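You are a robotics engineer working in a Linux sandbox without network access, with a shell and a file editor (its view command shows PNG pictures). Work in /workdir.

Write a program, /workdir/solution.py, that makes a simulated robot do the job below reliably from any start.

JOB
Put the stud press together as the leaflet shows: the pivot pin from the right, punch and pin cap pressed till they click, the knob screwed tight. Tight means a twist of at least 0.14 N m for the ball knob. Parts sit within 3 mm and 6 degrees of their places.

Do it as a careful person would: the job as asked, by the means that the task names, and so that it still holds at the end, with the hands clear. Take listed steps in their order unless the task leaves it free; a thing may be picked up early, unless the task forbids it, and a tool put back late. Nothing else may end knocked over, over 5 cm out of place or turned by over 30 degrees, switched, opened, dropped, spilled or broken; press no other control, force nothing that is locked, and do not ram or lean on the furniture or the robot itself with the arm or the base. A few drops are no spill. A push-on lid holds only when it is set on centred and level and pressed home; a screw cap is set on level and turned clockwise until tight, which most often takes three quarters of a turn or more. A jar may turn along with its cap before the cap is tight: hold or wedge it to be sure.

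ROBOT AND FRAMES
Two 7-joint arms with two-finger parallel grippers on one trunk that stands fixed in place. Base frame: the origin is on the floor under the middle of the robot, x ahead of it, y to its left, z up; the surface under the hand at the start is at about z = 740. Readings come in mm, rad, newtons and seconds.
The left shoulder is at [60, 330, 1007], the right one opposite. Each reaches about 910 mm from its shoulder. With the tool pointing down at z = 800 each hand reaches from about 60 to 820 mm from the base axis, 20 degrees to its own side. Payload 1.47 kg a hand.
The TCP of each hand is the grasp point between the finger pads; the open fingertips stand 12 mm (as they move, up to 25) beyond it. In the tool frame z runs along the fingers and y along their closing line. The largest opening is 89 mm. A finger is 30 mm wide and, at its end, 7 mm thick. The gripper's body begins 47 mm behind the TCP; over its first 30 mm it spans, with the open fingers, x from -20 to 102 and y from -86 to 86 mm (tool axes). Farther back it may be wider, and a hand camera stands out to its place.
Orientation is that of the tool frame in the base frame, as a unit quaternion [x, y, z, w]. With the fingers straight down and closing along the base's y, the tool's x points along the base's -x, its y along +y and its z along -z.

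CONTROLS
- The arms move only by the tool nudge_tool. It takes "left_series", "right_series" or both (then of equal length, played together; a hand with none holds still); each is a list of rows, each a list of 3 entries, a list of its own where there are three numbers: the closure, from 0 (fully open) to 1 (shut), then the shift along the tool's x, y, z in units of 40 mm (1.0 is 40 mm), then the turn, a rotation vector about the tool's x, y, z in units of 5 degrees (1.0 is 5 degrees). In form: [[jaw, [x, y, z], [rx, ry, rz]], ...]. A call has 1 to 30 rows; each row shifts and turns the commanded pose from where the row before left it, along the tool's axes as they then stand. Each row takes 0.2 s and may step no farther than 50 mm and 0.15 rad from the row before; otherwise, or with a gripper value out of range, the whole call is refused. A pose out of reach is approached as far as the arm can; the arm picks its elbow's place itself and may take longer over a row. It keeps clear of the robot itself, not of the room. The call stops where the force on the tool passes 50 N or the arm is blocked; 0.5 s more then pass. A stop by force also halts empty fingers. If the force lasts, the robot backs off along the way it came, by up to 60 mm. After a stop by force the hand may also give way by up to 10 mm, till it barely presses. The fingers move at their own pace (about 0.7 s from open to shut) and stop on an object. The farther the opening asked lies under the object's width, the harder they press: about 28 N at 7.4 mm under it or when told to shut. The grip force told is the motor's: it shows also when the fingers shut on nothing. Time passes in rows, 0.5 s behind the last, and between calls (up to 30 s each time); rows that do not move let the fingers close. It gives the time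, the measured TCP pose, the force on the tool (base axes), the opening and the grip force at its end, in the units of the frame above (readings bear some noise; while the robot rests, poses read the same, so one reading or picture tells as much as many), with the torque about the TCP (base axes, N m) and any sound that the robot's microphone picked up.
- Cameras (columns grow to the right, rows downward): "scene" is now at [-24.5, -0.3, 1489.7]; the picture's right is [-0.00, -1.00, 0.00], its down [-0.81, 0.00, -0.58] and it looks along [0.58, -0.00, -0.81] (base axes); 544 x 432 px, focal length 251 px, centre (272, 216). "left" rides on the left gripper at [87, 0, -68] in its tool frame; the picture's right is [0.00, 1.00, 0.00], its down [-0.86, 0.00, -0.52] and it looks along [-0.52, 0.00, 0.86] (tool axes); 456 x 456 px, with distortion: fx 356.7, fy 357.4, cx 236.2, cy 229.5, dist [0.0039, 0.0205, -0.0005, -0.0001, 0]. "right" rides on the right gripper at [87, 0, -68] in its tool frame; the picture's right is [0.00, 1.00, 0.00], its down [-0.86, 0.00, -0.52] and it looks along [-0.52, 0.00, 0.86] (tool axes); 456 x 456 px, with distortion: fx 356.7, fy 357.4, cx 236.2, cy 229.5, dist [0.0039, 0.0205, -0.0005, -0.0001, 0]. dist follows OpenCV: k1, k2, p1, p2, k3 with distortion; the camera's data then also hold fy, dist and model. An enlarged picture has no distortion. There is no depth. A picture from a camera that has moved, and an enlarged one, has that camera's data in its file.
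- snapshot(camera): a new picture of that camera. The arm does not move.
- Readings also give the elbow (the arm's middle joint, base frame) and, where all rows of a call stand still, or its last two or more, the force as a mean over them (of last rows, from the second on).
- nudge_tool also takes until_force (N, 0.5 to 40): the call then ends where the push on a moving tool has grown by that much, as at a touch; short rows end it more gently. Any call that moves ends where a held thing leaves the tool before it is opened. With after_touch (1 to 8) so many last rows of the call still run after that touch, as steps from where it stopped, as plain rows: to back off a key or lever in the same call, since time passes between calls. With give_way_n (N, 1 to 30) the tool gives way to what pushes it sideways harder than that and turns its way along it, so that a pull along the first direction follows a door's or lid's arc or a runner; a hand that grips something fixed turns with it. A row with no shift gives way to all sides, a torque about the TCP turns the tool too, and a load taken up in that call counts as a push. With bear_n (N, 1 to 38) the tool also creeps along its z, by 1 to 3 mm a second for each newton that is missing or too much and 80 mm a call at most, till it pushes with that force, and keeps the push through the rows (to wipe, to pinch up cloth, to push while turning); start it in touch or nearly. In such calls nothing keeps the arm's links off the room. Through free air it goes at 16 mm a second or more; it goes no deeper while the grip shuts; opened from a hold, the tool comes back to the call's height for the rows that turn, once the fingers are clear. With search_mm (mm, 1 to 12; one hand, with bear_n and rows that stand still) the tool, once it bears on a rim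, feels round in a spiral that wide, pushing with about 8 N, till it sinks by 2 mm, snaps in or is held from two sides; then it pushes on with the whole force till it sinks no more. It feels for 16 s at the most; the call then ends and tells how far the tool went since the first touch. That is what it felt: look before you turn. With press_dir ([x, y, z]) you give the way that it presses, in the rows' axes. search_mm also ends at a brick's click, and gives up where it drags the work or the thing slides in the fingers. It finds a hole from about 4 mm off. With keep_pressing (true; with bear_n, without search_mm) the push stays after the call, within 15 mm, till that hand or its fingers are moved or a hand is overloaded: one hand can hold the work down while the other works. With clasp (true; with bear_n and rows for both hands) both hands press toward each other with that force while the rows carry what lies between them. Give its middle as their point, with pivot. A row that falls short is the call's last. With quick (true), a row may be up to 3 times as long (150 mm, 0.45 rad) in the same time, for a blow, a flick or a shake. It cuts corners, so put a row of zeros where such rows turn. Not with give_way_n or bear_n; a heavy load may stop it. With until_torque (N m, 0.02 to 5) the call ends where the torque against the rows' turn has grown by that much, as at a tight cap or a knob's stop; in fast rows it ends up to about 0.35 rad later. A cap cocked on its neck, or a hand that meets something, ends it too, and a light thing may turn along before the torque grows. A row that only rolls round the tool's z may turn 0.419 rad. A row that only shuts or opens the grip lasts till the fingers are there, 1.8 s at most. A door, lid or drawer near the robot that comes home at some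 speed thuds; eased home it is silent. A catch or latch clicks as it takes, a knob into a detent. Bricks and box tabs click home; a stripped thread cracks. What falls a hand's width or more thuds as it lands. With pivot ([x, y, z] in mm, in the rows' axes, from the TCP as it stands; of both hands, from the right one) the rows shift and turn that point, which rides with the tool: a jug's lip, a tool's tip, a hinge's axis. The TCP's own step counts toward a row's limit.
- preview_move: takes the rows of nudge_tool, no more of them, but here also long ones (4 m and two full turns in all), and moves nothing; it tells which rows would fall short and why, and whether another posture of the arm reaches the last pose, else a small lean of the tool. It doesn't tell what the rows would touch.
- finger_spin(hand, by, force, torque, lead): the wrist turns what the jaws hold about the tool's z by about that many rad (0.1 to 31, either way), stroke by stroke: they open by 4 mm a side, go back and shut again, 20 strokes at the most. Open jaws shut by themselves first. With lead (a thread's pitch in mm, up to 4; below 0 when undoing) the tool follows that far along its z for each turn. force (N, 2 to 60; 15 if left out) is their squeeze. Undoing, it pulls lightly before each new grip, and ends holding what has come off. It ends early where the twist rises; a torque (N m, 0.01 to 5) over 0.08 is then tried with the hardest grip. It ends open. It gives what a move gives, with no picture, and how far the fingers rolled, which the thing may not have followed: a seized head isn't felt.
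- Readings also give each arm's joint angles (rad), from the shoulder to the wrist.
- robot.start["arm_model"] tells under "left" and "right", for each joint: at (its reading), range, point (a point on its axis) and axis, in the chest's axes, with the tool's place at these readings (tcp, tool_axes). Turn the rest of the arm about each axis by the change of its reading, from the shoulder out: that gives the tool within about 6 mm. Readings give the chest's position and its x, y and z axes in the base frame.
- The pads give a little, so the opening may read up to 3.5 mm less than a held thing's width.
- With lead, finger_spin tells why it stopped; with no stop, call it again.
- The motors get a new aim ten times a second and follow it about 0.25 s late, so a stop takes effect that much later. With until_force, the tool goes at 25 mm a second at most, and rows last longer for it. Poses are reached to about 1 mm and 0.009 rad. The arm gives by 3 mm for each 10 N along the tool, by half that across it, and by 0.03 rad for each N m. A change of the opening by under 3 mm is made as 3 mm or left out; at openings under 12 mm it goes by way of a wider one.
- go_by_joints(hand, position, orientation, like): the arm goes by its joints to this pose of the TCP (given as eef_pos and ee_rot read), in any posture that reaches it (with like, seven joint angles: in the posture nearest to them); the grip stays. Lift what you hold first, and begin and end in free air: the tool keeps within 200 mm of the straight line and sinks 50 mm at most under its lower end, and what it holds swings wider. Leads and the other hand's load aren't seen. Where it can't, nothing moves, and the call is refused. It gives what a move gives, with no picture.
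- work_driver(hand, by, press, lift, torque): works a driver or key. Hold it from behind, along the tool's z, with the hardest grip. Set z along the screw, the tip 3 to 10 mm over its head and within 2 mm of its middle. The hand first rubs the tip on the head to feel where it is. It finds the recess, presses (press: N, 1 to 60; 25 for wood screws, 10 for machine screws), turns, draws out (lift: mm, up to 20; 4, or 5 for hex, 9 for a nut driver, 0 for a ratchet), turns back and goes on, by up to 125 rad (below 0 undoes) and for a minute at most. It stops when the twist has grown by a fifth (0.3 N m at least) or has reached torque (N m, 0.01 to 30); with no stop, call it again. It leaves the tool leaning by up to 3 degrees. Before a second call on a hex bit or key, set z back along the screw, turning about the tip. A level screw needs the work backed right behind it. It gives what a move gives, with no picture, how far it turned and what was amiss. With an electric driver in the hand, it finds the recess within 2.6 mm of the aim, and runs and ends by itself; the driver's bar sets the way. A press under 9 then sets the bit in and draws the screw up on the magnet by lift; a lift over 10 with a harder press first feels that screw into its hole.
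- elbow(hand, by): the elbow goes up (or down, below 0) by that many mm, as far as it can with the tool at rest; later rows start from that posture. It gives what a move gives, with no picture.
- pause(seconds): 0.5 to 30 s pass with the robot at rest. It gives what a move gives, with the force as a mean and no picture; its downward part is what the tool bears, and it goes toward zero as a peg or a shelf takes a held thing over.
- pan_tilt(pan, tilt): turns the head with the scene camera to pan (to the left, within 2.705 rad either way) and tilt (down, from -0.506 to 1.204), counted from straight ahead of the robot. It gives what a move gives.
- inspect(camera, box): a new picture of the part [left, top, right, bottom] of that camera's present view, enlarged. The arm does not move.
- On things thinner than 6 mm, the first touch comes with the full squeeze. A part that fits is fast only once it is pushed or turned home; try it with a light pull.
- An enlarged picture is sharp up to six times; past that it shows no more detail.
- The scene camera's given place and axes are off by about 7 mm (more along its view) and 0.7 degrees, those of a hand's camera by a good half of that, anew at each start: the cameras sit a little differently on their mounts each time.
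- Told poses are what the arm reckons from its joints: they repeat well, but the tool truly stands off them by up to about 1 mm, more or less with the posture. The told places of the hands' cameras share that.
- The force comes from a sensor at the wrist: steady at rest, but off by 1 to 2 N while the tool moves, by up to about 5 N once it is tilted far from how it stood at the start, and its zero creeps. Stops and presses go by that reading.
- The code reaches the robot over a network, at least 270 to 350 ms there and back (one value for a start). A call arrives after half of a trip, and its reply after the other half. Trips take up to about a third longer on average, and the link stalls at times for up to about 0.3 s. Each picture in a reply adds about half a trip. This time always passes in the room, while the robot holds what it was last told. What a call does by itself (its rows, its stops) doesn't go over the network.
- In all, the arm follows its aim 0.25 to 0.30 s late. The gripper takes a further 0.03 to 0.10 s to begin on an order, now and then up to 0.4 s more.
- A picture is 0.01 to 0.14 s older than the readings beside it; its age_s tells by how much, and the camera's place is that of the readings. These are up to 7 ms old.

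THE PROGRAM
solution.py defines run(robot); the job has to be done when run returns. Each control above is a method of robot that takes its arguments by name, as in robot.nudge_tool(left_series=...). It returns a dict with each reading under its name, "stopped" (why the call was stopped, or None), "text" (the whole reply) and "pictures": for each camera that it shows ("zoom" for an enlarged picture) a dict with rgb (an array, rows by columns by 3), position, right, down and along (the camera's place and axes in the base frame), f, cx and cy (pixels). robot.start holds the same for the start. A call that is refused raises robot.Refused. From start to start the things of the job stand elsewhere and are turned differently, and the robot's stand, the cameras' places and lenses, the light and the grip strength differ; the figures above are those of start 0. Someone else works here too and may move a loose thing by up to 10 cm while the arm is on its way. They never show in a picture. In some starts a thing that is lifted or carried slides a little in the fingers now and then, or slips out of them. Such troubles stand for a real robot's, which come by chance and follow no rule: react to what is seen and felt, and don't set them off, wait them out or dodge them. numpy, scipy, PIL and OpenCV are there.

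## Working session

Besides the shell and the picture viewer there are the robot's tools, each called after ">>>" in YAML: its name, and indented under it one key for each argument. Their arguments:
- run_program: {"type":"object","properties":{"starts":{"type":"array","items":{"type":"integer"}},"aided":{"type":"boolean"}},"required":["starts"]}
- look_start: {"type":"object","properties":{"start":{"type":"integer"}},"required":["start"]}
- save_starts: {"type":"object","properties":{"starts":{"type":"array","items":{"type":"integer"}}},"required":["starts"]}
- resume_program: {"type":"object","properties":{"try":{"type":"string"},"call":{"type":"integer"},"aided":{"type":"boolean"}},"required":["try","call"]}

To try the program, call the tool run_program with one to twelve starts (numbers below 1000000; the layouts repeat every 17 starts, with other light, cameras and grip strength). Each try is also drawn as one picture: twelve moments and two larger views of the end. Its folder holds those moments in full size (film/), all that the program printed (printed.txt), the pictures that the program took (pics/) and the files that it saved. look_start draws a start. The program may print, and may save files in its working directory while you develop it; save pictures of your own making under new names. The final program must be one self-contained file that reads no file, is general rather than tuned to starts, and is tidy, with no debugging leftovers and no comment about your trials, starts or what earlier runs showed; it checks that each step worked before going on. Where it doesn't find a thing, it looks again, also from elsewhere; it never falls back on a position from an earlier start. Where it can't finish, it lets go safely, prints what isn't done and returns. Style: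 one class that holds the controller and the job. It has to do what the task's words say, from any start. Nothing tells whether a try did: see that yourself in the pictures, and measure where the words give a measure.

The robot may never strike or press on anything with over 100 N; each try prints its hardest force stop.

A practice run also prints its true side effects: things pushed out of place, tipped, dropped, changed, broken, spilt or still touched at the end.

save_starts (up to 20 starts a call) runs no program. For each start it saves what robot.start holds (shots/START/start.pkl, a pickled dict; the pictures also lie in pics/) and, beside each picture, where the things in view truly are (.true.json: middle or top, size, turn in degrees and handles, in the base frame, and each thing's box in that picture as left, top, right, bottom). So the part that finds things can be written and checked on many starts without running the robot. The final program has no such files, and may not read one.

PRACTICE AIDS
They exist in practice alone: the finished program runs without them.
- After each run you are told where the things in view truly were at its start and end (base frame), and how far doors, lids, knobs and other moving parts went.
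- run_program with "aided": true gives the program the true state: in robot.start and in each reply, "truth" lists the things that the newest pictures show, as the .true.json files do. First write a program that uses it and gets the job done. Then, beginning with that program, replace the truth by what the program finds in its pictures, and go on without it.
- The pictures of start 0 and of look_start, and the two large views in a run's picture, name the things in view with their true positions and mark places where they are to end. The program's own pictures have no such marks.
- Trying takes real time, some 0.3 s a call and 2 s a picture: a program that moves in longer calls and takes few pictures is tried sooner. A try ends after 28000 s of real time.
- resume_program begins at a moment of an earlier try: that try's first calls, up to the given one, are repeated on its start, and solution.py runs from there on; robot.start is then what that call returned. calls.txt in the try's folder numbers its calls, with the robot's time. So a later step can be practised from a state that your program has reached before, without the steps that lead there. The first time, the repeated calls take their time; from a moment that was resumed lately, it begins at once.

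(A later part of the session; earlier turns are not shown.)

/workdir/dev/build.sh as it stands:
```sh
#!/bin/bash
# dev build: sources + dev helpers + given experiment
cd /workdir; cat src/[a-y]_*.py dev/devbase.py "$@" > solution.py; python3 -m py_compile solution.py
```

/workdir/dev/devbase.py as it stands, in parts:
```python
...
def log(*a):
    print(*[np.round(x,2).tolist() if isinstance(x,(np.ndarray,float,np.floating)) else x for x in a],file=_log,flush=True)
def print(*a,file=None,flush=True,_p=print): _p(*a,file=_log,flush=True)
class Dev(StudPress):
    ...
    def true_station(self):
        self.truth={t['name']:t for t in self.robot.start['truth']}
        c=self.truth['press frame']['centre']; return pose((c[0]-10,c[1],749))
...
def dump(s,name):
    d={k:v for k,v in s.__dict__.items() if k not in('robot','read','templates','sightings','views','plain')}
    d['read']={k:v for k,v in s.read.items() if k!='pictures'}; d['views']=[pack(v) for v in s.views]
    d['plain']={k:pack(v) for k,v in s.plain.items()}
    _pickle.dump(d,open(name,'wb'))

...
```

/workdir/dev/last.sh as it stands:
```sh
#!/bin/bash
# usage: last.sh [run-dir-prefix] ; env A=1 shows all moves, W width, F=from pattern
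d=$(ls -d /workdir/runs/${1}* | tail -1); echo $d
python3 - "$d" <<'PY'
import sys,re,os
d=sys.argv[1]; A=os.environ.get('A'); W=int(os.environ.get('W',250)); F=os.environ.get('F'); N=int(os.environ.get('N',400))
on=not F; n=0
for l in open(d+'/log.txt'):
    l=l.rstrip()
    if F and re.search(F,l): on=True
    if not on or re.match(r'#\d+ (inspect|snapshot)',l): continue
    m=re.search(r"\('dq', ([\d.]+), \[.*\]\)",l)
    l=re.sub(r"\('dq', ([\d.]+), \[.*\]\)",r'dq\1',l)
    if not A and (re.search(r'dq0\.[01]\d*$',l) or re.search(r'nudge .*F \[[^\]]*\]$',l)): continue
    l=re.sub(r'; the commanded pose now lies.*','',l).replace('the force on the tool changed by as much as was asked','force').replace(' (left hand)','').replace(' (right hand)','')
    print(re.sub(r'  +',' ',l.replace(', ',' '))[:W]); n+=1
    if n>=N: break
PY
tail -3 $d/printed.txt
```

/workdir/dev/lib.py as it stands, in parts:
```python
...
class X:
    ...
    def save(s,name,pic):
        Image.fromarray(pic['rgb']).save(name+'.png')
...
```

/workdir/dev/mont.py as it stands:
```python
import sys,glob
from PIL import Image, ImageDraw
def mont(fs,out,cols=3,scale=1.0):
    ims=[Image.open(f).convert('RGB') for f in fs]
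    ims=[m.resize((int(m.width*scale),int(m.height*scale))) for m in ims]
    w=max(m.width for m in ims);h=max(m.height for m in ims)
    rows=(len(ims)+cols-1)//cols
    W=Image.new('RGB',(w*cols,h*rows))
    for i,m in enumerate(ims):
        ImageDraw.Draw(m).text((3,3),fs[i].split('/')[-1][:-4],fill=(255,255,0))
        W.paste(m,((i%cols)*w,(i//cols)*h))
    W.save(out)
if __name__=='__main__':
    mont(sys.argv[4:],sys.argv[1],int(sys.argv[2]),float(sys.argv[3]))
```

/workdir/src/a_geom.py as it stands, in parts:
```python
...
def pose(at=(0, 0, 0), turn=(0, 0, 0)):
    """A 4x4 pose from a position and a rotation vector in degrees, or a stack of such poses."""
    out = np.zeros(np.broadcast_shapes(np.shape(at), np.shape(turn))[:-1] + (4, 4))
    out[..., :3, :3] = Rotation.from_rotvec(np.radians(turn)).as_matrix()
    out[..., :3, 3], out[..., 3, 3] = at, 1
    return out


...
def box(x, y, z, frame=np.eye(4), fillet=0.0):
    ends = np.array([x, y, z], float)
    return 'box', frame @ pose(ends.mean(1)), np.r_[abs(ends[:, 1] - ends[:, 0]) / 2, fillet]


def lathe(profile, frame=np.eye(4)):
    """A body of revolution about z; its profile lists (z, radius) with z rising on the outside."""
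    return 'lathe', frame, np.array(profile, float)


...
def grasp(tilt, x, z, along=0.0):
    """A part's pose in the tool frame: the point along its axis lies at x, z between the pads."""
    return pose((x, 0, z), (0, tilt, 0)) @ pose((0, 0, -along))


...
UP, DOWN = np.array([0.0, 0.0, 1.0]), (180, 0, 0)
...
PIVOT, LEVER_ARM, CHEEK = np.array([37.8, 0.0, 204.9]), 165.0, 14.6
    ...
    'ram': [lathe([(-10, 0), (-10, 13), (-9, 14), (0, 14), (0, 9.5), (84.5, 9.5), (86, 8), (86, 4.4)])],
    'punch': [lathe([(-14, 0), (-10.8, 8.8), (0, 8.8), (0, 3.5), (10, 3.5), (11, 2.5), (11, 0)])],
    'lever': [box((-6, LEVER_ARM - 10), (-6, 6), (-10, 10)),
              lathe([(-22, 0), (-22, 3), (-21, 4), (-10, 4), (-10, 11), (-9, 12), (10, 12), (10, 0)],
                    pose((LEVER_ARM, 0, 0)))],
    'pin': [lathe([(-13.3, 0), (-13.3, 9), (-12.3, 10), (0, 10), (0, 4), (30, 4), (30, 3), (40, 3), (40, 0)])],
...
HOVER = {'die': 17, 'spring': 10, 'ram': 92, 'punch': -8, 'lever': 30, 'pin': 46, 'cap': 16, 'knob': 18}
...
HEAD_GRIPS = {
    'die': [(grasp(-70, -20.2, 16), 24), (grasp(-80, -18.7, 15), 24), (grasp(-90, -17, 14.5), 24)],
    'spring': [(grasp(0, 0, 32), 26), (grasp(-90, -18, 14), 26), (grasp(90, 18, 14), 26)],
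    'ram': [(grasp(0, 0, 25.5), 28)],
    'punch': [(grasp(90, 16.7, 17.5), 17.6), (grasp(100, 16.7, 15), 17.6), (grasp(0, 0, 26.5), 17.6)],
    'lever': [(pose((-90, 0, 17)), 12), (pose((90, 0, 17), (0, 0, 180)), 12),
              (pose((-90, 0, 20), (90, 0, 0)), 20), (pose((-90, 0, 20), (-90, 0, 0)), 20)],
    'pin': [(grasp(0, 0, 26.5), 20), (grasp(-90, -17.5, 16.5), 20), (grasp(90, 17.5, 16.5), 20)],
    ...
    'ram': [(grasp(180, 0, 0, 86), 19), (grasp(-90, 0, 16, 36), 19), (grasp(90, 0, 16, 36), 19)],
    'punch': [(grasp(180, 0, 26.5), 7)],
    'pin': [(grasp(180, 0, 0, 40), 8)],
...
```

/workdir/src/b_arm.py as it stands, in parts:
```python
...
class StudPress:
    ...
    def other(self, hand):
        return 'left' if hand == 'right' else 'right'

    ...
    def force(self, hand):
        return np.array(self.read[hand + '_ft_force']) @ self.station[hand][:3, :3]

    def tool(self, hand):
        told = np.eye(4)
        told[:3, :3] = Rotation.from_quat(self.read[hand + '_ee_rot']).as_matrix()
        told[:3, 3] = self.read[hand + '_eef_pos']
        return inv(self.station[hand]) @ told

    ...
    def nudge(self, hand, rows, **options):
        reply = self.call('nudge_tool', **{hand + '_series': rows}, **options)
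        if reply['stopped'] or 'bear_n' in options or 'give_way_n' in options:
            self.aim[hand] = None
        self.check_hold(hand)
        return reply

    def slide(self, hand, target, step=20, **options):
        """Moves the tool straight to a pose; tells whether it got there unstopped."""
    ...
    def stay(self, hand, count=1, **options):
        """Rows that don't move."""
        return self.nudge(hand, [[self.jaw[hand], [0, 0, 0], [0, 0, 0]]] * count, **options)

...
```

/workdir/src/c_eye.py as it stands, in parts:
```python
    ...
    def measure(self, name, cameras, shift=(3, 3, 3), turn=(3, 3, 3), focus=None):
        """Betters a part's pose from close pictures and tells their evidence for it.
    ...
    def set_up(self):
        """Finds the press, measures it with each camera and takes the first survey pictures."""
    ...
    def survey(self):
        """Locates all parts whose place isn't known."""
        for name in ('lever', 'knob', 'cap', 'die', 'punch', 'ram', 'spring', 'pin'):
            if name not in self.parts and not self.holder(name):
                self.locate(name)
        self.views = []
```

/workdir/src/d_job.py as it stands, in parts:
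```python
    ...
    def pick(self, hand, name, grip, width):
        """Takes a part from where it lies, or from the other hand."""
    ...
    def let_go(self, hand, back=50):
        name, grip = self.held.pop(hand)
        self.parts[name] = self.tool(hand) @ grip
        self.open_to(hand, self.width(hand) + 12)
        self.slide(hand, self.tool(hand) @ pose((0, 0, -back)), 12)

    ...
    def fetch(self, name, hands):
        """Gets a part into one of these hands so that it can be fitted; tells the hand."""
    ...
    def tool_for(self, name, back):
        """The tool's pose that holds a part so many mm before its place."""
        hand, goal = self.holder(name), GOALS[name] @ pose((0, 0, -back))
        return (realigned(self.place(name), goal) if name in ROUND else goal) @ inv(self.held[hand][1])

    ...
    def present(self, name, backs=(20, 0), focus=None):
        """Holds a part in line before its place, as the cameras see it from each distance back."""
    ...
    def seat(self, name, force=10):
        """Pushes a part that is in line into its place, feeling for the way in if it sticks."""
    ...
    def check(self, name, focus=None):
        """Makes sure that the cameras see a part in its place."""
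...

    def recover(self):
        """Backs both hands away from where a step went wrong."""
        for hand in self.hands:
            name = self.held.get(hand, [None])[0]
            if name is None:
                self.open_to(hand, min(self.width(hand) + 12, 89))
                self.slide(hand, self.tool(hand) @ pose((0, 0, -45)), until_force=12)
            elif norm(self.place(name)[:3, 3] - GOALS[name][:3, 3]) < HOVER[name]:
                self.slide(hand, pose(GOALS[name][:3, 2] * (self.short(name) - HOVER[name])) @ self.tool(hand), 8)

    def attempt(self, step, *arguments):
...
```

```bash
cd /workdir && A=1 dev/last.sh 022; ls runs/022_start10 | tr '\n' ' '; tail -55 runs/022_start10/calls.txt | head -5
```

```text
/workdir/runs/022_start10
===== punch
#162 t274 go_by l [-77.0 -54.7 276.5] w 31.2 F [0.4 0.5 -0.3] dq0.01
#163 t276 go_by l [-202.5 338.3 185.8] w 31.2 F [0.2 0.1 -0.1] dq0.04
#164 t279 go_by l [-129.5 408.3 461.8] w 31.2 F [-0.0 0.1 -0.1] dq0.02
#165 t280 go_by l [-130.5 408.7 371.9] w 31.2 F [-0.0 0.1 0.1] dq0.01
#166 t282 nudge r [3.7 -1.1 350.5] w 36.8 F [0.4 -0.1 -0.1]
#167 t284 go_by r [34.7 -195.0 192.6] w 36.8 F [0.5 0.2 -0.0] dq0.08
#168 t286 go_by r [34.7 -194.8 122.1] w 36.8 F [0.3 -0.1 -0.1] dq0.08
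 M1 punch r at [34.3 -194.9 41.2] ax [-0.004 0.003 -1.0] d [-0.7 0.1 0.0] 0.3 r-f 0.1 ev [0.64] sh [0.98] ('true' [35.0 -195.0 43.0] 0)
#170 t288 nudge r [34.4 -194.3 102.7] w 36.8 F [0.7 -0.1 0.2]
#171 t290 nudge r [34.3 -194.6 67.8] w 37.2 F [0.8 -0.1 0.2] {'until_force': 7}
#172 t292 nudge r [34.1 -195.2 69.0] w 17.6 F [-0.7 -1.9 2.7]
#173 t293 nudge r [33.9 -195.0 124.1] w 17.6 F [0.9 -0.4 -0.6]
#174 t302 go_by r [-63.9 -81.5 152.3] w 17.2 F [0.8 -0.2 -0.4] dq0.02
#175 t305 go_by r [-30.3 -0.3 290.3] w 17.2 F [1.0 -0.2 -0.5] dq0.08
#176 t306 nudge l [-130.1 409.1 371.7] w 27.2 F [-0.1 0.2 -0.1]
#177 t308 go_by l [-29.7 107.6 290.4] w 27.2 F [0.2 -0.1 -0.1] dq0.02
 M2 punch lr at [-28.9 26.1 288.2] ax [0.002 1.0 -0.01] d [1.0 -0.3 -1.7] 0.5 r-f 0.3 ev [0.24 0.3] sh [0.69 0.81] ('true' [-29.0 25.0 289.0] 90)
#180 t312 nudge l [-28.9 87.1 288.0] w 27.2 F [0.2 -0.2 0.1]
#181 t314 nudge l [-29.0 52.2 288.7] w 27.2 F [0.1 0.1 -0.2] {'until_force': 7}
#182 t316 nudge l [-29.0 52.6 288.3] w 8.0 F [-0.8 0.5 0.2]
#183 t317 nudge r [-30.2 0.1 289.7] w 29.2 F [1.1 -0.3 0.0]
#184 t319 nudge r [-30.2 -50.7 290.2] w 29.2 F [1.0 -0.3 0.1]
#185 t322 go_by r [-45.4 -215.6 320.3] w 29.2 F [0.9 0.2 0.1] dq0.04
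#186 t324 go_by r [-131.2 -431.4 373.2] w 29.2 F [0.4 0.0 -0.1] dq0.02
#187 t326 go_by l [-30.3 0.3 289.7] w 8.0 F [-0.0 0.2 0.0] dq0.01
#188 t327 nudge r [-131.3 -431.6 373.0] w 37.2 F [0.5 -0.2 -0.3]
#189 t330 go_by r [-74.5 -369.6 376.5] w 37.2 F [0.7 -0.7 -0.1] dq0.03
#190 t332 go_by r [-30.8 -280.3 375.9] w 37.2 F [0.4 -0.1 -0.3] dq0.07
#191 t334 go_by r [-12.2 -168.1 370.3] w 37.2 F [0.7 -0.3 0.0] dq0.02
#192 t336 go_by r [-30.2 -43.2 362.9] w 37.2 F [0.5 -0.1 0.2] dq0.02
 M3 punch lr at [-29.5 -26.4 290.1] ax [-0.013 1.0 0.018] d [0.9 -0.0 0.2] 1.4 r-f 0.3 ev [0.13 0.26] sh [0.64 0.88] ('true' [-29.0 -28.0 290.0] 90)
#195 t340 nudge r [-28.9 -44.8 342.9] w 37.2 F [1.0 0.3 0.6]
#196 t342 nudge r [-29.5 -43.7 307.5] w 37.2 F [0.5 -0.2 0.0] {'until_force': 7}
#197 t344 nudge r [-29.2 -43.2 307.2] w 17.2 F [-1.5 -1.5 0.2]
#198 t346 nudge l [-30.3 -0.1 289.9] w 20.0 F [-0.2 0.1 -0.2]
#199 t348 nudge l [-31.1 50.0 289.9] w 20.0 F [0.2 -0.1 -0.1]
grip [[0.0 0.0 1.0 16.7] [0.0 1.0 0.0 0.0] [-1.0 0.0 0.0 17.5] [0.0 0.0 0.0 1.0]]
CHECKPOINT 199
#200 t350 go_by l [-130.4 408.8 371.6] w 20.0 F [0.4 0.1 -0.1] dq0.01
#201 t353 go_by r [-60.3 -55.3 543.6] w 17.2 F [0.7 -0.2 -0.3] dq0.05
#202 t356 go_by r [-39.1 42.4 321.8] w 17.2 F [0.4 -0.4 -0.2] dq0.05
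#203 t358 go_by r [-93.5 74.8 113.1] w 17.2 F [0.4 -0.4 0.1] dq0.01
#204 t360 go_by r [-43.1 44.0 89.6] w 17.2 F [0.2 -0.2 0.1] dq0.01
#205 t361 nudge r [-33.2 34.2 90.3] w 17.2 F [0.3 0.0 0.0]
#206 t364 go_by l [-48.7 369.2 337.8] w 20.0 F [0.4 0.1 0.1] dq0.01
#207 t366 go_by l [18.8 301.3 294.3] w 20.0 F [-0.0 0.0 -0.1] dq0.04
#208 t368 go_by l [65.8 210.9 242.0] w 20.0 F [-0.2 0.2 0.3] dq0.03
#209 t370 go_by l [86.0 111.7 189.8] w 20.0 F [-0.3 -0.0 0.2] dq0.01
 M4 punch srl at [-20.1 23.9 106.7] ax [0.02 -0.003 1.0] d [0.4 2.5 -0.1] 1.2 r-f 0.3 ev [-0.01 0.21 0.27] sh [0.0 0.67 0.65] ('true' [-20.0 24.0 105.0] 179)
#213 t375 nudge r [-32.6 31.6 88.9] w 17.2 F [0.4 0.3 0.3]
grip [[0.02 0.01 1.0 16.62] [-0.0 1.0 -0.01 -2.09] [-1.0 0.0 0.02 16.02] [0.0 0.0 0.0 1.0]]
CHECKPOINT 213
M01_punch.jpg M02_punch.jpg M03_punch.jpg M04_punch.jpg calls.txt film film.png log.txt pics printed.txt s_a.pkl s_b.pkl solution.py 159 269.5 s inspect
160 270.0 s inspect
161 270.5 s inspect
162 273.7 s go_by_joints
163 276.1 s go_by_joints
```

View /workdir/runs/022_start10/film.png

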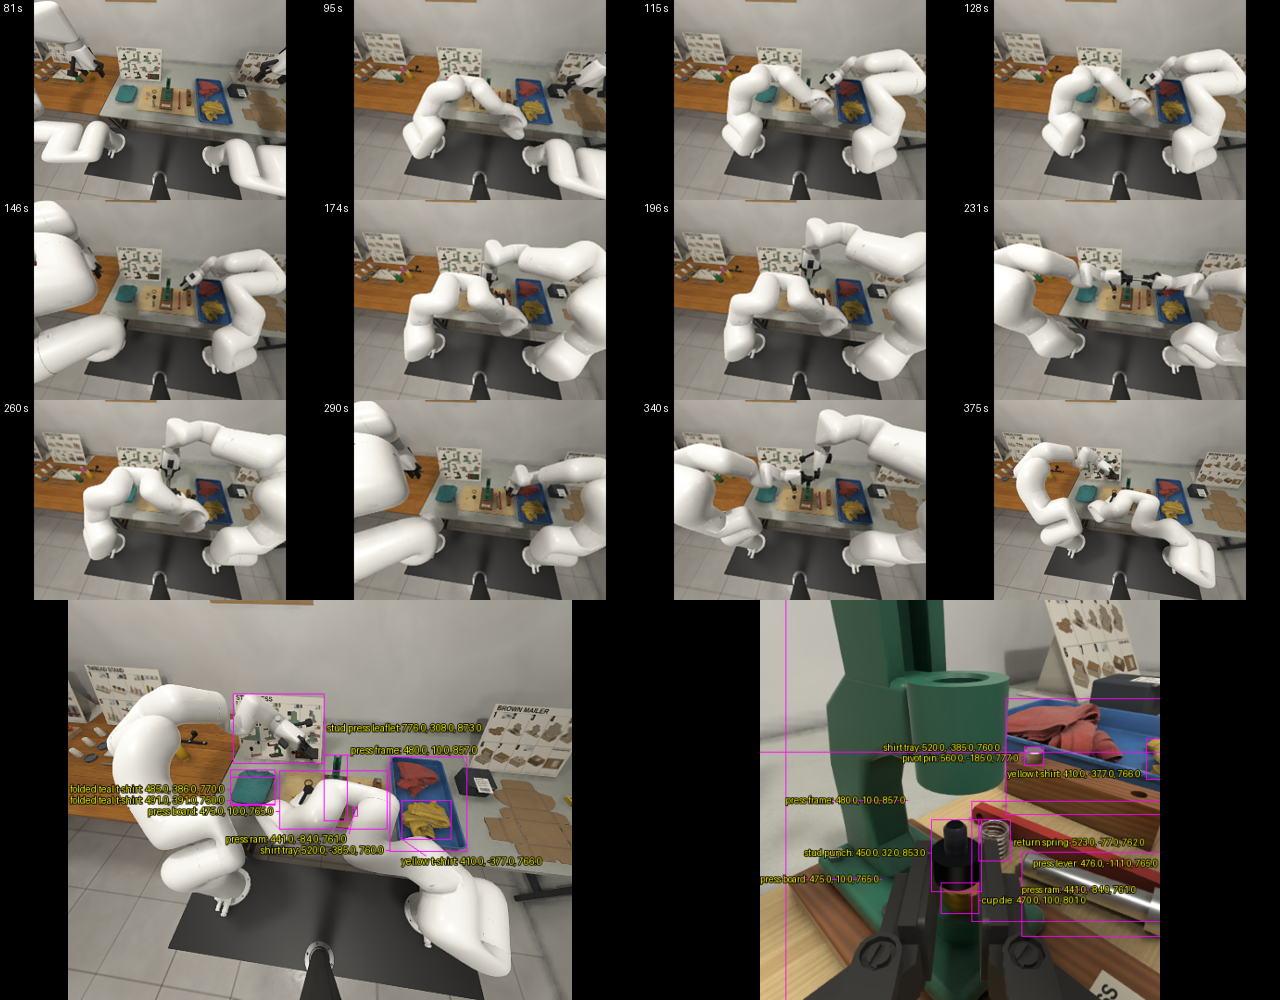

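```bash
cd /workdir && ls runs/022_start10/film runs/021_start10/film; python3 - <<'E'
from PIL import Image
import glob
fs=sorted(glob.glob('/workdir/runs/022_start10/film/*'))
ims=[Image.open(f) for f in fs]; print([i.size for i in ims])
M=Image.new('RGB',(1500,1000))
for k,i in enumerate(ims[4:10]):
    w,h=i.size
    M.paste(i.crop((int(w*.36),int(h*.36),int(w*.62),int(h*.66))).resize((500,500),Image.BICUBIC),(500*(k%3),500*(k//3)))
M.save('/workdir/m1.png')
E
diff <(cut -d' ' -f1,4 runs/021_start10/calls.txt) <(cut -d' ' -f1,4 runs/022_start10/calls.txt | head -161) | head; paste runs/021_start10/calls.txt runs/022_start10/calls.txt | sed -n '50,56p;92,97p;108,116p;154,161p'
```

```text
runs/021_start10/film:
00_81s.png
01_95s.png
02_109s.png
03_121s.png
04_137s.png
05_155s.png
06_164s.png
07_185s.png
08_208s.png
09_233s.png
10_260s.png
11_276s.png

runs/022_start10/film:
00_81s.png
01_95s.png
02_115s.png
03_128s.png
04_146s.png
05_174s.png
06_196s.png
07_231s.png
08_260s.png
09_290s.png
10_340s.png
11_375s.png
[(640, 400), (640, 400), (640, 400), (640, 400), (640, 400), (640, 400), (640, 400), (640, 400), (640, 400), (640, 400), (640, 400), (640, 400)]
50 79.2 s go_by_joints	50 79.2 s go_by_joints
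51 81.2 s go_by_joints	51 81.2 s go_by_joints
52 82.5 s go_by_joints	52 82.5 s go_by_joints
53 85.4 s nudge_tool	53 85.4 s nudge_tool
54 87.8 s go_by_joints	54 87.8 s go_by_joints
55 90.2 s go_by_joints	55 90.2 s go_by_joints
56 92.7 s go_by_joints	56 92.7 s go_by_joints
92 154.8 s nudge_tool	92 154.8 s nudge_tool
93 157.1 s nudge_tool	93 157.1 s nudge_tool
94 158.6 s nudge_tool	94 158.6 s nudge_tool
95 160.1 s nudge_tool	95 160.1 s nudge_tool
96 162.5 s go_by_joints	96 162.5 s go_by_joints
97 163.8 s go_by_joints	97 163.8 s go_by_joints
108 181.4 s inspect	108 181.4 s inspect
109 185.0 s nudge_tool	109 185.0 s nudge_tool
110 186.7 s nudge_tool	110 186.9 s nudge_tool
111 188.0 s nudge_tool	111 188.2 s nudge_tool
112 189.8 s nudge_tool	112 190.1 s nudge_tool
113 190.2 s inspect	113 190.4 s inspect
114 190.7 s inspect	114 190.9 s inspect
115 191.2 s inspect	115 191.4 s inspect
116 196.1 s go_by_joints	116 196.3 s go_by_joints
154 261.6 s inspect	154 261.2 s inspect
155 264.8 s nudge_tool	155 264.4 s nudge_tool
156 270.5 s nudge_tool	156 265.9 s nudge_tool
157 272.2 s nudge_tool	157 267.2 s nudge_tool
158 274.1 s nudge_tool	158 269.1 s nudge_tool
159 274.5 s inspect	159 269.5 s inspect
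160 275.0 s inspect	160 270.0 s inspect
161 275.5 s inspect	161 270.5 s inspect
```

View /workdir/m1.png

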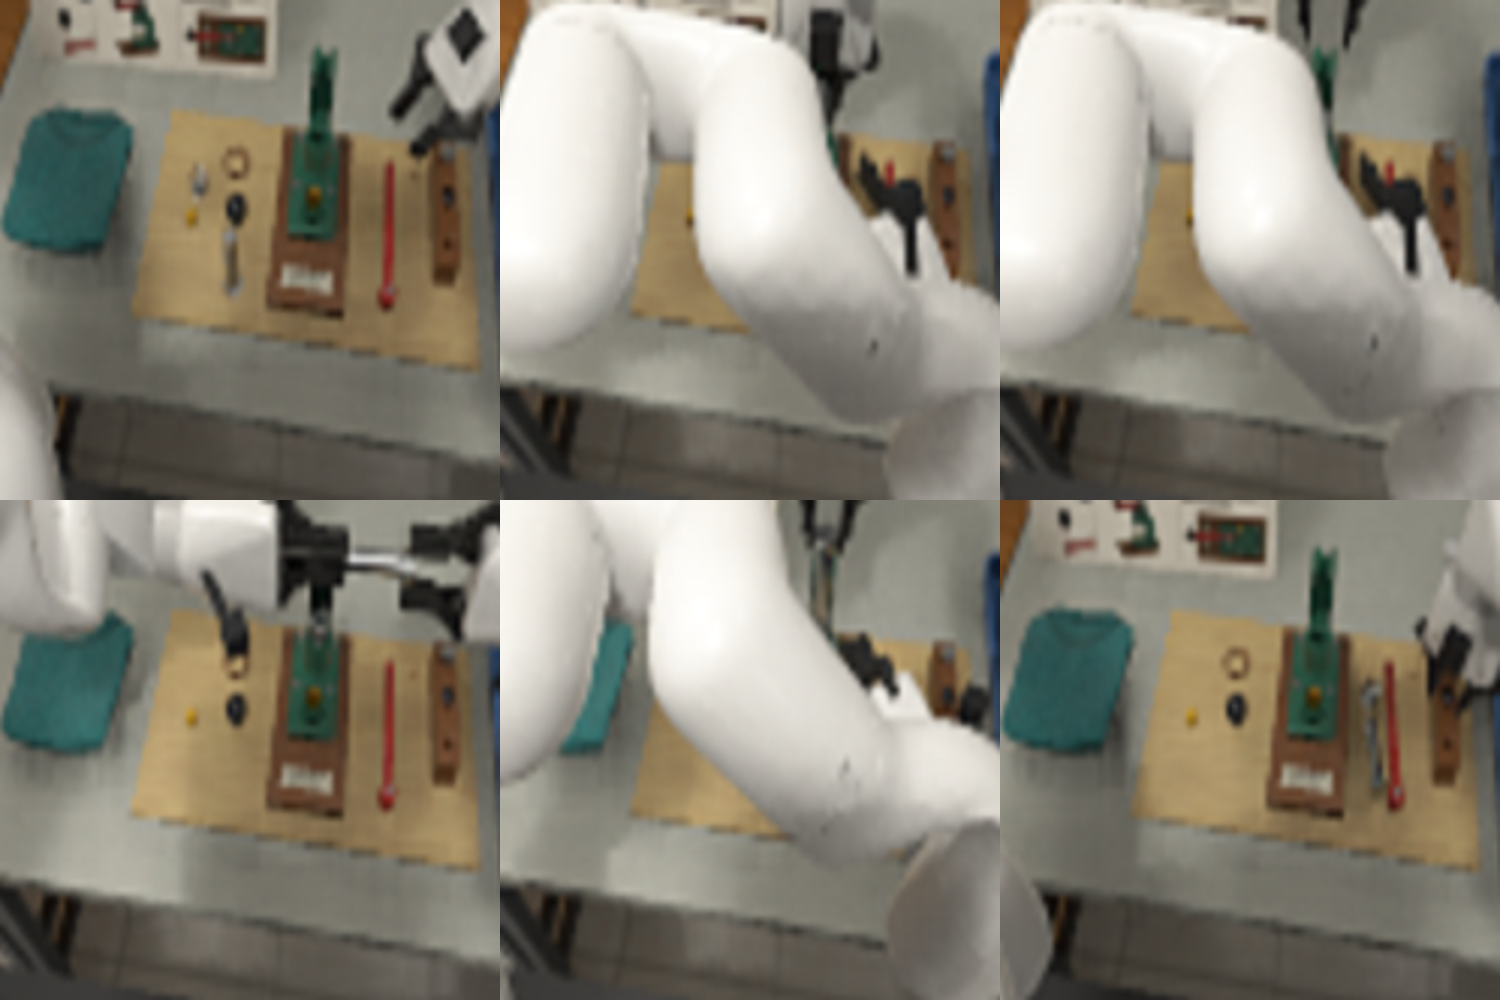

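```bash
cd /workdir && python3 dev/mont.py m1.png 1 1.0 runs/022_start10/M02_punch.jpg runs/022_start10/M03_punch.jpg runs/022_start10/M04_punch.jpg
```

```text
(no output)
```

View /workdir/m1.png

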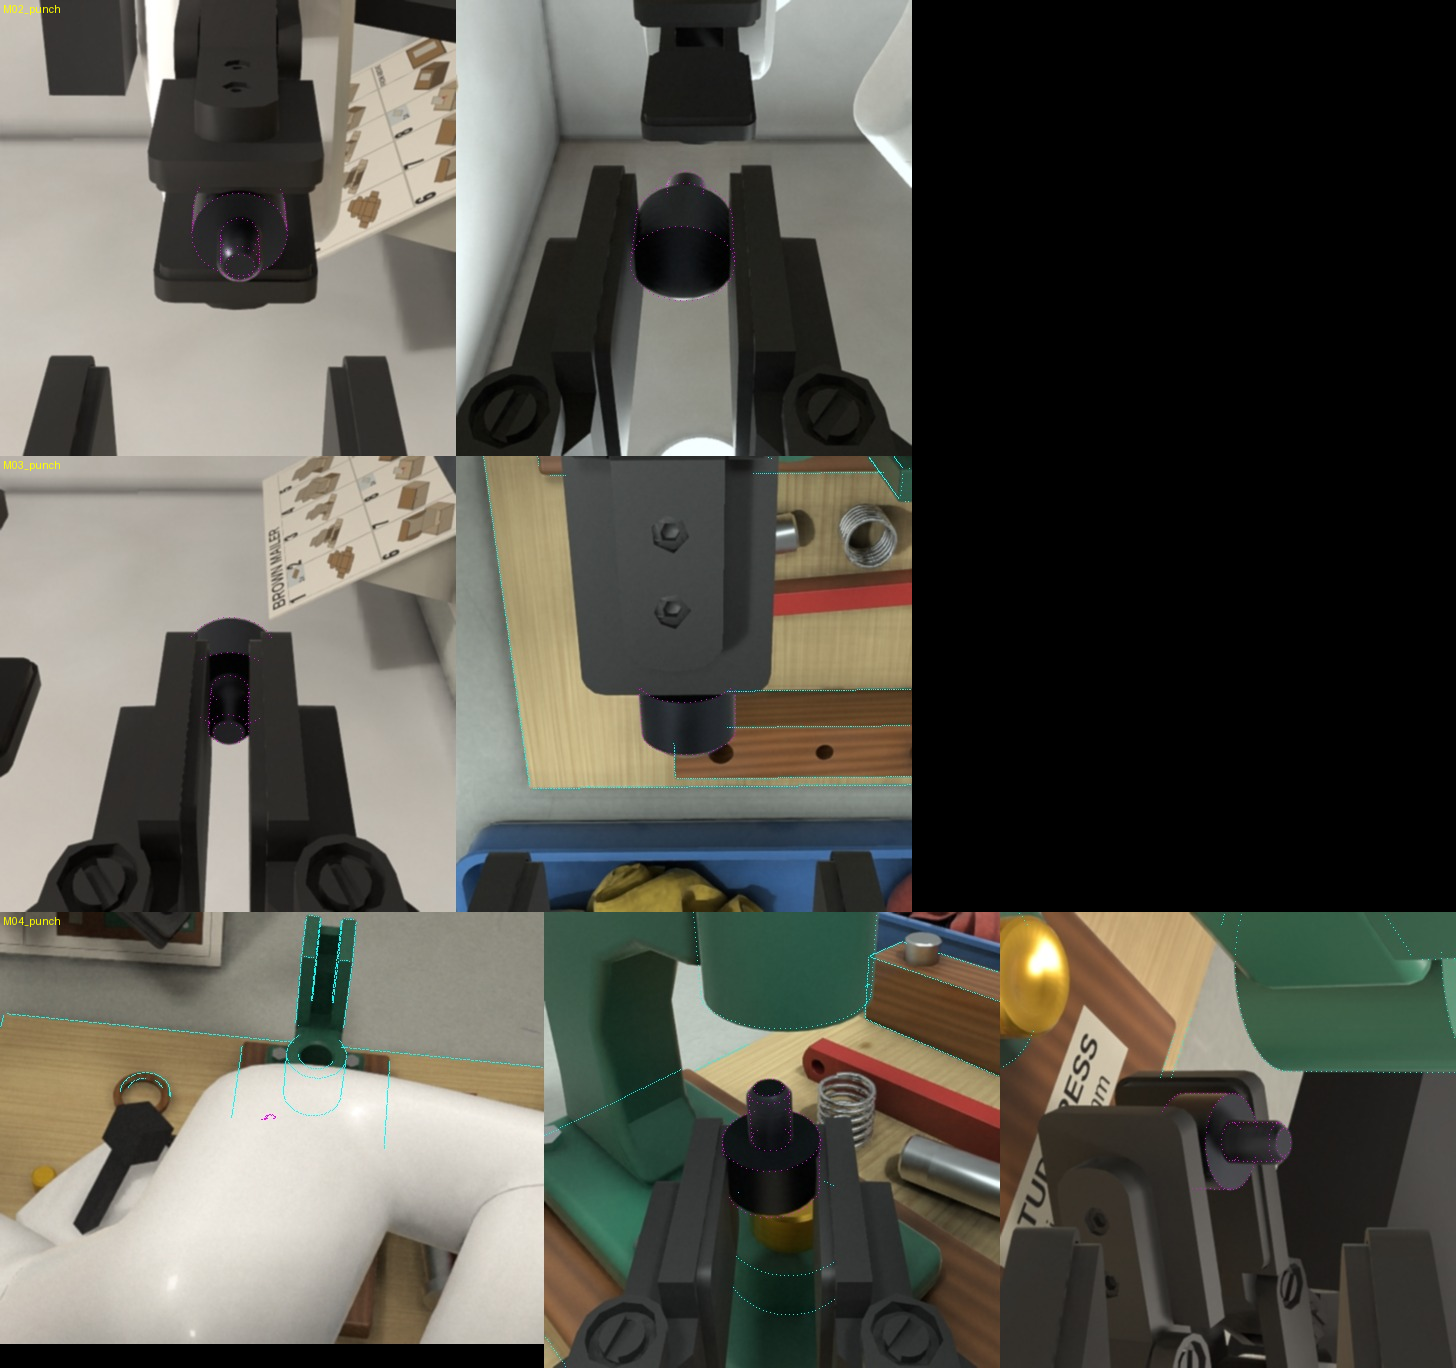

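```bash
cd /workdir && grep -h "commanded pose" runs/0*/log.txt | sed 's/.*} //' | cut -c1-330 | sort | uniq | head -8; grep -h "bear_n" runs/0*/log.txt | cut -c1-500 | head -5; grep -l lever runs/00[56]_start10/pics/*.json | head; python3 dev/mont.py m1.png 5 0.62 runs/005_start10/pics/*zoom.png runs/006_start10/pics/*zoom.png
```

```text
 stopped in row 10 (right hand): the force on the tool changed by as much as was asked; the commanded pose now lies on the row's line, as far along as the tool got
 stopped in row 3 (right hand): the force on the tool changed by as much as was asked; the commanded pose now lies on the row's line, as far along as the tool got
 stopped in row 5 (left hand): the force on the tool changed by as much as was asked; the commanded pose now lies on the row's line, as far along as the tool got
 stopped in row 7 (left hand): the force on the tool changed by as much as was asked; the commanded pose now lies on the row's line, as far along as the tool got
 the left tool went since the first touch: [-1.3, 2.7, -26.2] | stopped in row 2 (left hand): it sank and bears again, or is held from two sides; the commanded pose is now the measured one
 the left tool went since the first touch: [3.2, 2.3, -7.2] | stopped in row 2 (left hand): it sank and bears again, or is held from two sides; the commanded pose is now the measured one
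#107 t207 nudge r [30.5, 175.7, 85.1] w 0.0 F [0.5, -0.1, -0.6]   stopped in row 3 (right hand): the held thing left the tool; the commanded pose is now the measured one
#56 t91 nudge r [-85.6, 105.0, 140.9] w 0.0 F [0.1, 0.2, 0.4]   stopped in row 3 (right hand): the held thing left the tool; the commanded pose is now the measured one
#38 t55 nudge r [-70.1, -29.7, 45.0] w 0.0 F [-6.9, -6.6, 20.1] {'bear_n': 20}  
#77 t139 nudge l [-1.4, 2.4, 270.4] w 27.6 F [0.1, 0.3, -1.7] {'bear_n': 10, 'search_mm': 3, 'press_dir': [0.0, 0.0, 1.0]}  the left tool went since the first touch: [-1.3, 2.7, -26.2] | stopped in row 2 (left hand): it sank and bears again, or is held from two sides; the commanded pose is now the measured one
#81 t144 nudge l [0.9, 1.2, 270.1] w 27.6 F [-1.2, 2.2, 16.6] {'bear_n': 20}  
#85 t170 nudge l [-2.9, -3.1, 80.9] w 23.6 F [0.3, 0.2, 1.0] {'bear_n': 10, 'search_mm': 3, 'press_dir': [-0.86, 0.01, 0.51]}  the left tool went since the first touch: [3.2, 2.3, -7.2] | stopped in row 2 (left hand): it sank and bears again, or is held from two sides; the commanded pose is now the measured one
```

View /workdir/m1.png

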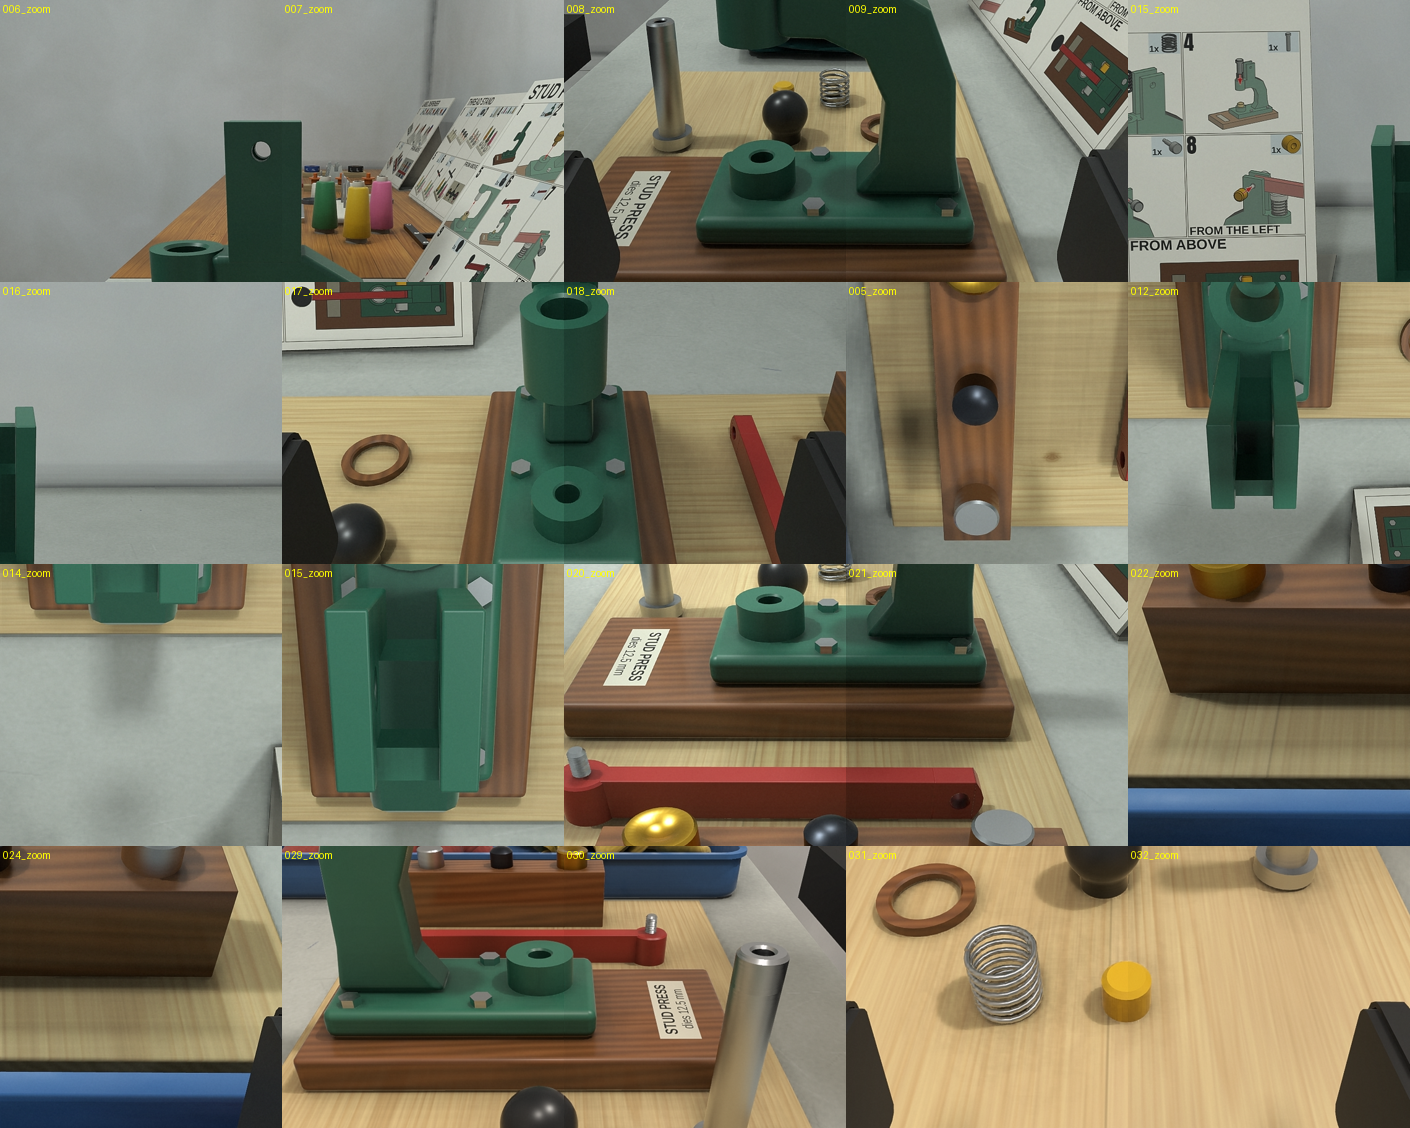

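```bash
cd /workdir && python3 - <<'E'
import re
p='src/a_geom.py'; s=open(p).read()
s=s.replace("""    'punch': [lathe([(-14, 0), (-10.8, 8.8), (0, 8.8), (0, 3.5), (10, 3.5), (11, 2.5), (11, 0)])],
    'lever': [box((-6, LEVER_ARM - 10), (-6, 6), (-10, 10)),
              lathe([(-22, 0), (-22, 3), (-21, 4), (-10, 4), (-10, 11), (-9, 12), (10, 12), (10, 0)],
                    pose((LEVER_ARM, 0, 0)))],""","""    'punch': [lathe([(-14, 0), (-10.8, 8.9), (0, 8.9), (0, 4), (10, 4), (11, 3), (11, 0)])],
    'lever': [box((-6, LEVER_ARM - 10), (-6, 6), (-10, 10)), box((-10, -6), (-6, 6), (-4, 4)),
              lathe([(-22, 0), (-22, 3), (-21, 4), (-10, 4), (-10, 11), (-9, 12), (10, 12), (10, 0)],
                    pose((LEVER_ARM, 0, 0))),
              lathe([(6, 4.4), (6, 0)], pose(turn=(90, 0, 0))), lathe([(6, 4.4), (6, 0)], pose(turn=(-90, 0, 0)))],""")
s=s.replace("""    'lever': [(pose((-90, 0, 17)), 12), (pose((90, 0, 17), (0, 0, 180)), 12),
              (pose((-90, 0, 20), (90, 0, 0)), 20), (pose((-90, 0, 20), (-90, 0, 0)), 20)],""","""    'lever': [(pose((75, 0, 17), (0, 0, 180)), 12), (pose((-75, 0, 17)), 12),
              (pose((-90, 0, 20), (90, 0, 0)), 20), (pose((-90, 0, 20), (-90, 0, 0)), 20)],""")
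s=s.replace("'punch': [(grasp(180, 0, 26.5), 7)]","'punch': [(grasp(180, 0, 26.5), 8)]")
open(p,'w').write(s)
p='src/d_job.py'; s=open(p).read()
s=s.replace("""    def recover(self):""","""    def press(self, hand, direction, force):
        \"\"\"Bears on what the hand touches with a force; tells whether something clicked.\"\"\"
        clicks = self.clicks
        self.stay(hand, 12, bear_n=force, press_dir=(direction @ self.tool(hand)[:3, :3]).tolist())
        return self.clicks > clicks

    def ease(self, hand, free):
        \"\"\"Backs the tool off till the force on it is what it was in free air.\"\"\"
        for _ in range(5):
            push = (self.force(hand) - free) @ self.tool(hand)[:3, :3]
            if norm(push) > 3:
                self.nudge(hand, [[self.jaw[hand], (push * [0.15, 0.15, 0.3] / 40).tolist(), [0, 0, 0]]])
                self.aim[hand] = None

    def fit_punch(self):
        \"\"\"One hand holds the punch under the lifted ram, and the other presses the ram down on it.\"\"\"
        hand = self.fetch('punch', self.hands)
        helper = self.other(hand)
        self.present('punch', (30,))
        self.pick(helper, 'ram', *HEAD_GRIPS['ram'][0])
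        self.slide(helper, pose(UP * 23) @ self.tool(helper), 8)
        if not self.slide(hand, self.tool_for('punch', HOVER['punch']), 6, until_force=6):
            raise RuntimeError("the punch doesn't pass under the ram")
        self.measure('punch', [hand], (0.3, 0.6, 0.6), (0.5, 0.5, 0.5))
        free = self.force(helper)
        self.slide(helper, pose(UP * -15) @ self.tool(helper), 3, until_force=6)
        self.measure('punch', [hand], (0.3, 0.6, 0.6), (0.5, 0.5, 0.5))
        if not any(self.press(helper, -UP, force) for force in (12, 22, 32)):
            raise RuntimeError("the punch doesn't click")
        self.ease(helper, free)
        self.let_go(hand, 30)
        self.seat('ram')
        self.let_go(helper)
        self.check('punch')

    def fit_lever(self):
        hand = self.fetch('lever', ['left'])
        self.present('lever', focus=((20, 0, 0), 60))
        self.slide(hand, self.tool_for('lever', 0), 4, until_force=4)
        self.measure('lever', self.plain, (0.5, 0.5, 0.5), (0.5, 1, 0.5), ((20, 0, 0), 60))

    def fit_pin(self):
        hand = self.fetch('pin', ['right'])
        self.present('pin')
        self.seat('pin')
        self.let_go(hand)
        self.let_go('left')
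        self.check('pin')
        self.check('lever')

    def recover(self):""")
open(p,'w').write(s)
E
cat > dev/e8.py <<'E'
def run(robot):
    s=Dev(robot); s.S0=s.true_station()
    s.set_up(); s.survey()
    for name in ('die','spring','ram'):
        log('=====',name)
        s.attempt(s.drop_in,name); s.done.append(name); dump(s,f's_{name}.pkl'); log('CHECKPOINT',name,s.n)
    for name in ('punch','lever','pin'):
        log('=====',name)
        getattr(s,'fit_'+name)(); s.done.append(name); dump(s,f's_{name}.pkl'); log('CHECKPOINT',name,s.n)
E
dev/build.sh dev/e8.py
```

```text
(no output)
```

>>> run_program:
  starts: [16]
  aided: true

```text
start 16: the program crashed; ended at 239 s after 115 calls; force stops 0; side effects: press spring is still touched; picture: runs/023_start16/film.png
truly, at the start (base frame, mm): cup die middle [400.0, -185.0, 791.0], turned -90.0 degrees; return spring middle [333.0, 228.0, 762.0], turned -100.0 degrees; press ram middle [484.0, 196.0, 797.0], turned 158.0 degrees; press lever middle [426.0, -105.0, 765.0], turned -90.0 degrees; pivot pin middle [510.0, -185.0, 777.0], turned 90.0 degrees; stud punch middle [455.0, -185.0, 792.0], turned -90.0 degrees; pin cap middle [396.0, 224.0, 756.0], turned -143.0 degrees; ball knob middle [406.0, 158.0, 768.0], turned -155.0 degrees; press frame middle [430.0, 10.0, 857.0], turned -90.0 degrees; press board middle [425.0, 10.0, 765.0], turned -90.0 degrees; folded teal t-shirt middle [435.0, 386.0, 770.0], turned -89.0 degrees; folded teal t-shirt middle [441.0, 391.0, 750.0], turned -91.0 degrees; yellow t-shirt middle [360.0, -377.0, 766.0], its own corners (two of the hem, then the upper outer ends) [[416.0, -332.0, 760.0], [413.0, -364.0, 745.0], [357.0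, -349.0, 745.0], [414.0, -481.0, 745.0]], the middle of its top edge [326.0, -393.0, 748.0], 23% lying open; stud press leaflet middle [697.0, 270.0, 873.0], turned -88.0 degrees
truly, at the end (base frame, mm): cup die middle [420.0, 10.0, 801.0], turned -30.0 degrees; return spring middle [420.0, 11.0, 952.0], turned -134.0 degrees; press ram middle [484.0, 196.0, 797.0], turned 159.0 degrees; press lever middle [427.0, -105.0, 765.0], turned -90.0 degrees; pivot pin middle [510.0, -185.0, 777.0], turned 90.0 degrees; pin cap middle [396.0, 224.0, 756.0], turned -143.0 degrees; ball knob middle [406.0, 158.0, 768.0], turned -155.0 degrees; press frame middle [430.0, 10.0, 857.0], turned -90.0 degrees; press board middle [425.0, 10.0, 765.0], turned -90.0 degrees; stud press leaflet middle [697.0, 270.0, 873.0], turned -88.0 degrees; folded teal t-shirt middle [435.0, 386.0, 770.0], turned -89.0 degrees; folded teal t-shirt middle [441.0, 391.0, 750.0], turned -91.0 degrees; yellow t-shirt middle [360.0, -377.0, 766.0], its own corners (two of the hem, then the upper outer ends) [[416.0, -332.0, 760.0], [413.0, -364.0, 745.0], [357.0, -349.0, 745.0], [414.0, -481.0, 745.0]], the middle of its top edge [326.0, -393.0, 748.0], 23% lying open
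Traceback (most recent call last):
  File "solution.py", line 1415, in run
    s.attempt(s.drop_in,name); s.done.append(name); dump(s,f's_{name}.pkl'); log('CHECKPOINT',name,s.n)
    ~~~~~~~~~^^^^^^^^^^^^^^^^
  File "solution.py", line 1330, in attempt
    raise RuntimeError('gave up')
RuntimeError: gave up
```

```bash
cd /workdir; dev/last.sh 023 | cut -c1-260
```

```text
/workdir/runs/023_start16
 M1 lever sllrr at [89.3 -115.2 9.6] ax [-0.005 -0.001 -1.0] d [0.0 0.0 0.0] 0.0 r-f 0.0 ev [0.46 0.32 0.02 0.56 0.48] sh ('true' [6.0 -115.0 16.0] 0)
 M2 knob sllrr at [-11.0 151.6 -0.4] ax [0.135 0.198 -0.971] d [0.0 0.0 0.0] 0.0 r-f 0.0 ev [0.44 0.55 0.58 -0.0 0.0] sh ('true' [-14.0 148.0 19.0] 0)
 M3 cap sllrr at [-24.1 214.1 0.3] ax [-0.01 0.028 -1.0] d [0.0 0.0 0.0] 0.0 r-f 0.0 ev [0.48 0.6 0.55 -0.0 -0.0] sh ('true' [-24.0 214.0 7.0] 0)
 M4 ram sllrr at [64.2 185.9 9.7] ax [-0.006 0.001 1.0] d [0.0 0.0 0.0] 0.0 r-f 0.0 ev [0.21 0.39 0.51 -0.0 -0.0] sh ('true' [64.0 186.0 48.0] 0)
 M5 spring sllrr at [-86.6 219.6 0.6] ax [0.006 0.116 -0.993] d [0.0 0.0 0.0] 0.0 r-f 0.0 ev [0.16 0.46 0.28 -0.0 -0.0] sh ('true' [-87.0 218.0 13.0] 0)
===== die
 M6 die l at [-20.1 -196.1 41.2] ax [0.008 0.001 -1.0] d [-0.1 -1.1 0.0] 0.4 r-f 0.2 ev [0.65] sh [0.97] ('true' [-20.0 -195.0 42.0] 0)
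#60 t130 nudge l [-28.3 -196.5 65.8] w 44.4 F [0.5 0.8 -0.4] {'until_force': 7}
 M7 die srl at [-10.1 -15.2 77.0] ax [0.01 -0.012 -1.0] d [-0.5 0.9 1.0] 0.7 r-f 0.3 ev [0.0 0.28 0.43] sh [0.0 0.51 0.89] ('true' [-10.0 -14.0 77.0] 1)
 M8 die srl at [-0.5 0.3 69.1] ax [-0.001 -0.007 -1.0] d [-0.4 0.5 0.2] 0.2 r-f 0.7 ev [0.0 0.21 0.29] sh [0.0 0.58 0.92] ('true' [-1.0 1.0 69.0] 1)
#79 t161 nudge l [-3.1 -9.2 75.4] w 23.6 F [1.7 1.5 -1.9] {'until_force': 6} stopped in row 5: force
 M9 die srl at [-0.1 -0.1 52.1] ax [0.003 0.008 -1.0] d [-0.1 -0.1 0.0] 0.5 r-f 0.2 ev [0.0 0.38 0.47] sh [0.0 0.86 0.85] ('true' [0.0 0.0 52.0] 0)
CHECKPOINT die 84
===== spring
Trying again: no free way for the left arm.
#86 t174 nudge l [-48.0 -86.2 106.9] w 47.6 F [1.6 1.0 -2.5] {'until_force': 12}
#88 t178 nudge r [145.9 -94.3 144.6] w 88.8 F [-0.7 0.4 -0.3] {'until_force': 12} right hand out of reach approached as far as the arm can: row 3 (row 3: the arm would meet the other arm; short by 13.0 mm and 0.0 rad)
#90 t185 go_by l [-79.0 409.3 610.5] w 47.6 F [0.2 0.1 -0.4] dq0.23
 M10 spring r at [-87.0 217.6 -0.1] ax [0.0 -0.004 -1.0] d [-0.3 -0.5 -0.0] 0.2 r-f 0.2 ev [0.62] sh [0.69] ('true' [-87.0 218.0 13.0] 0)
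#98 t201 nudge r [-86.8 217.9 31.8] w 45.6 F [-0.2 0.1 0.2] {'until_force': 7}
Trying again: no free way for the left arm.
#105 t216 nudge l [-78.9 409.4 414.8] w 59.6 F [-0.2 -0.1 -0.2] {'until_force': 12}
Trying again: no free way for the left arm.
#110 t227 nudge l [-78.9 409.1 415.2] w 71.6 F [0.2 0.1 -0.1] {'until_force': 12}
Trying again: no free way for the left arm.
#115 t238 nudge l [-79.0 409.7 415.7] w 83.6 F [-0.2 -0.2 0.1] {'until_force': 12}
  File "solution.py", line 1330, in attempt
    raise RuntimeError('gave up')
RuntimeError: gave up
```

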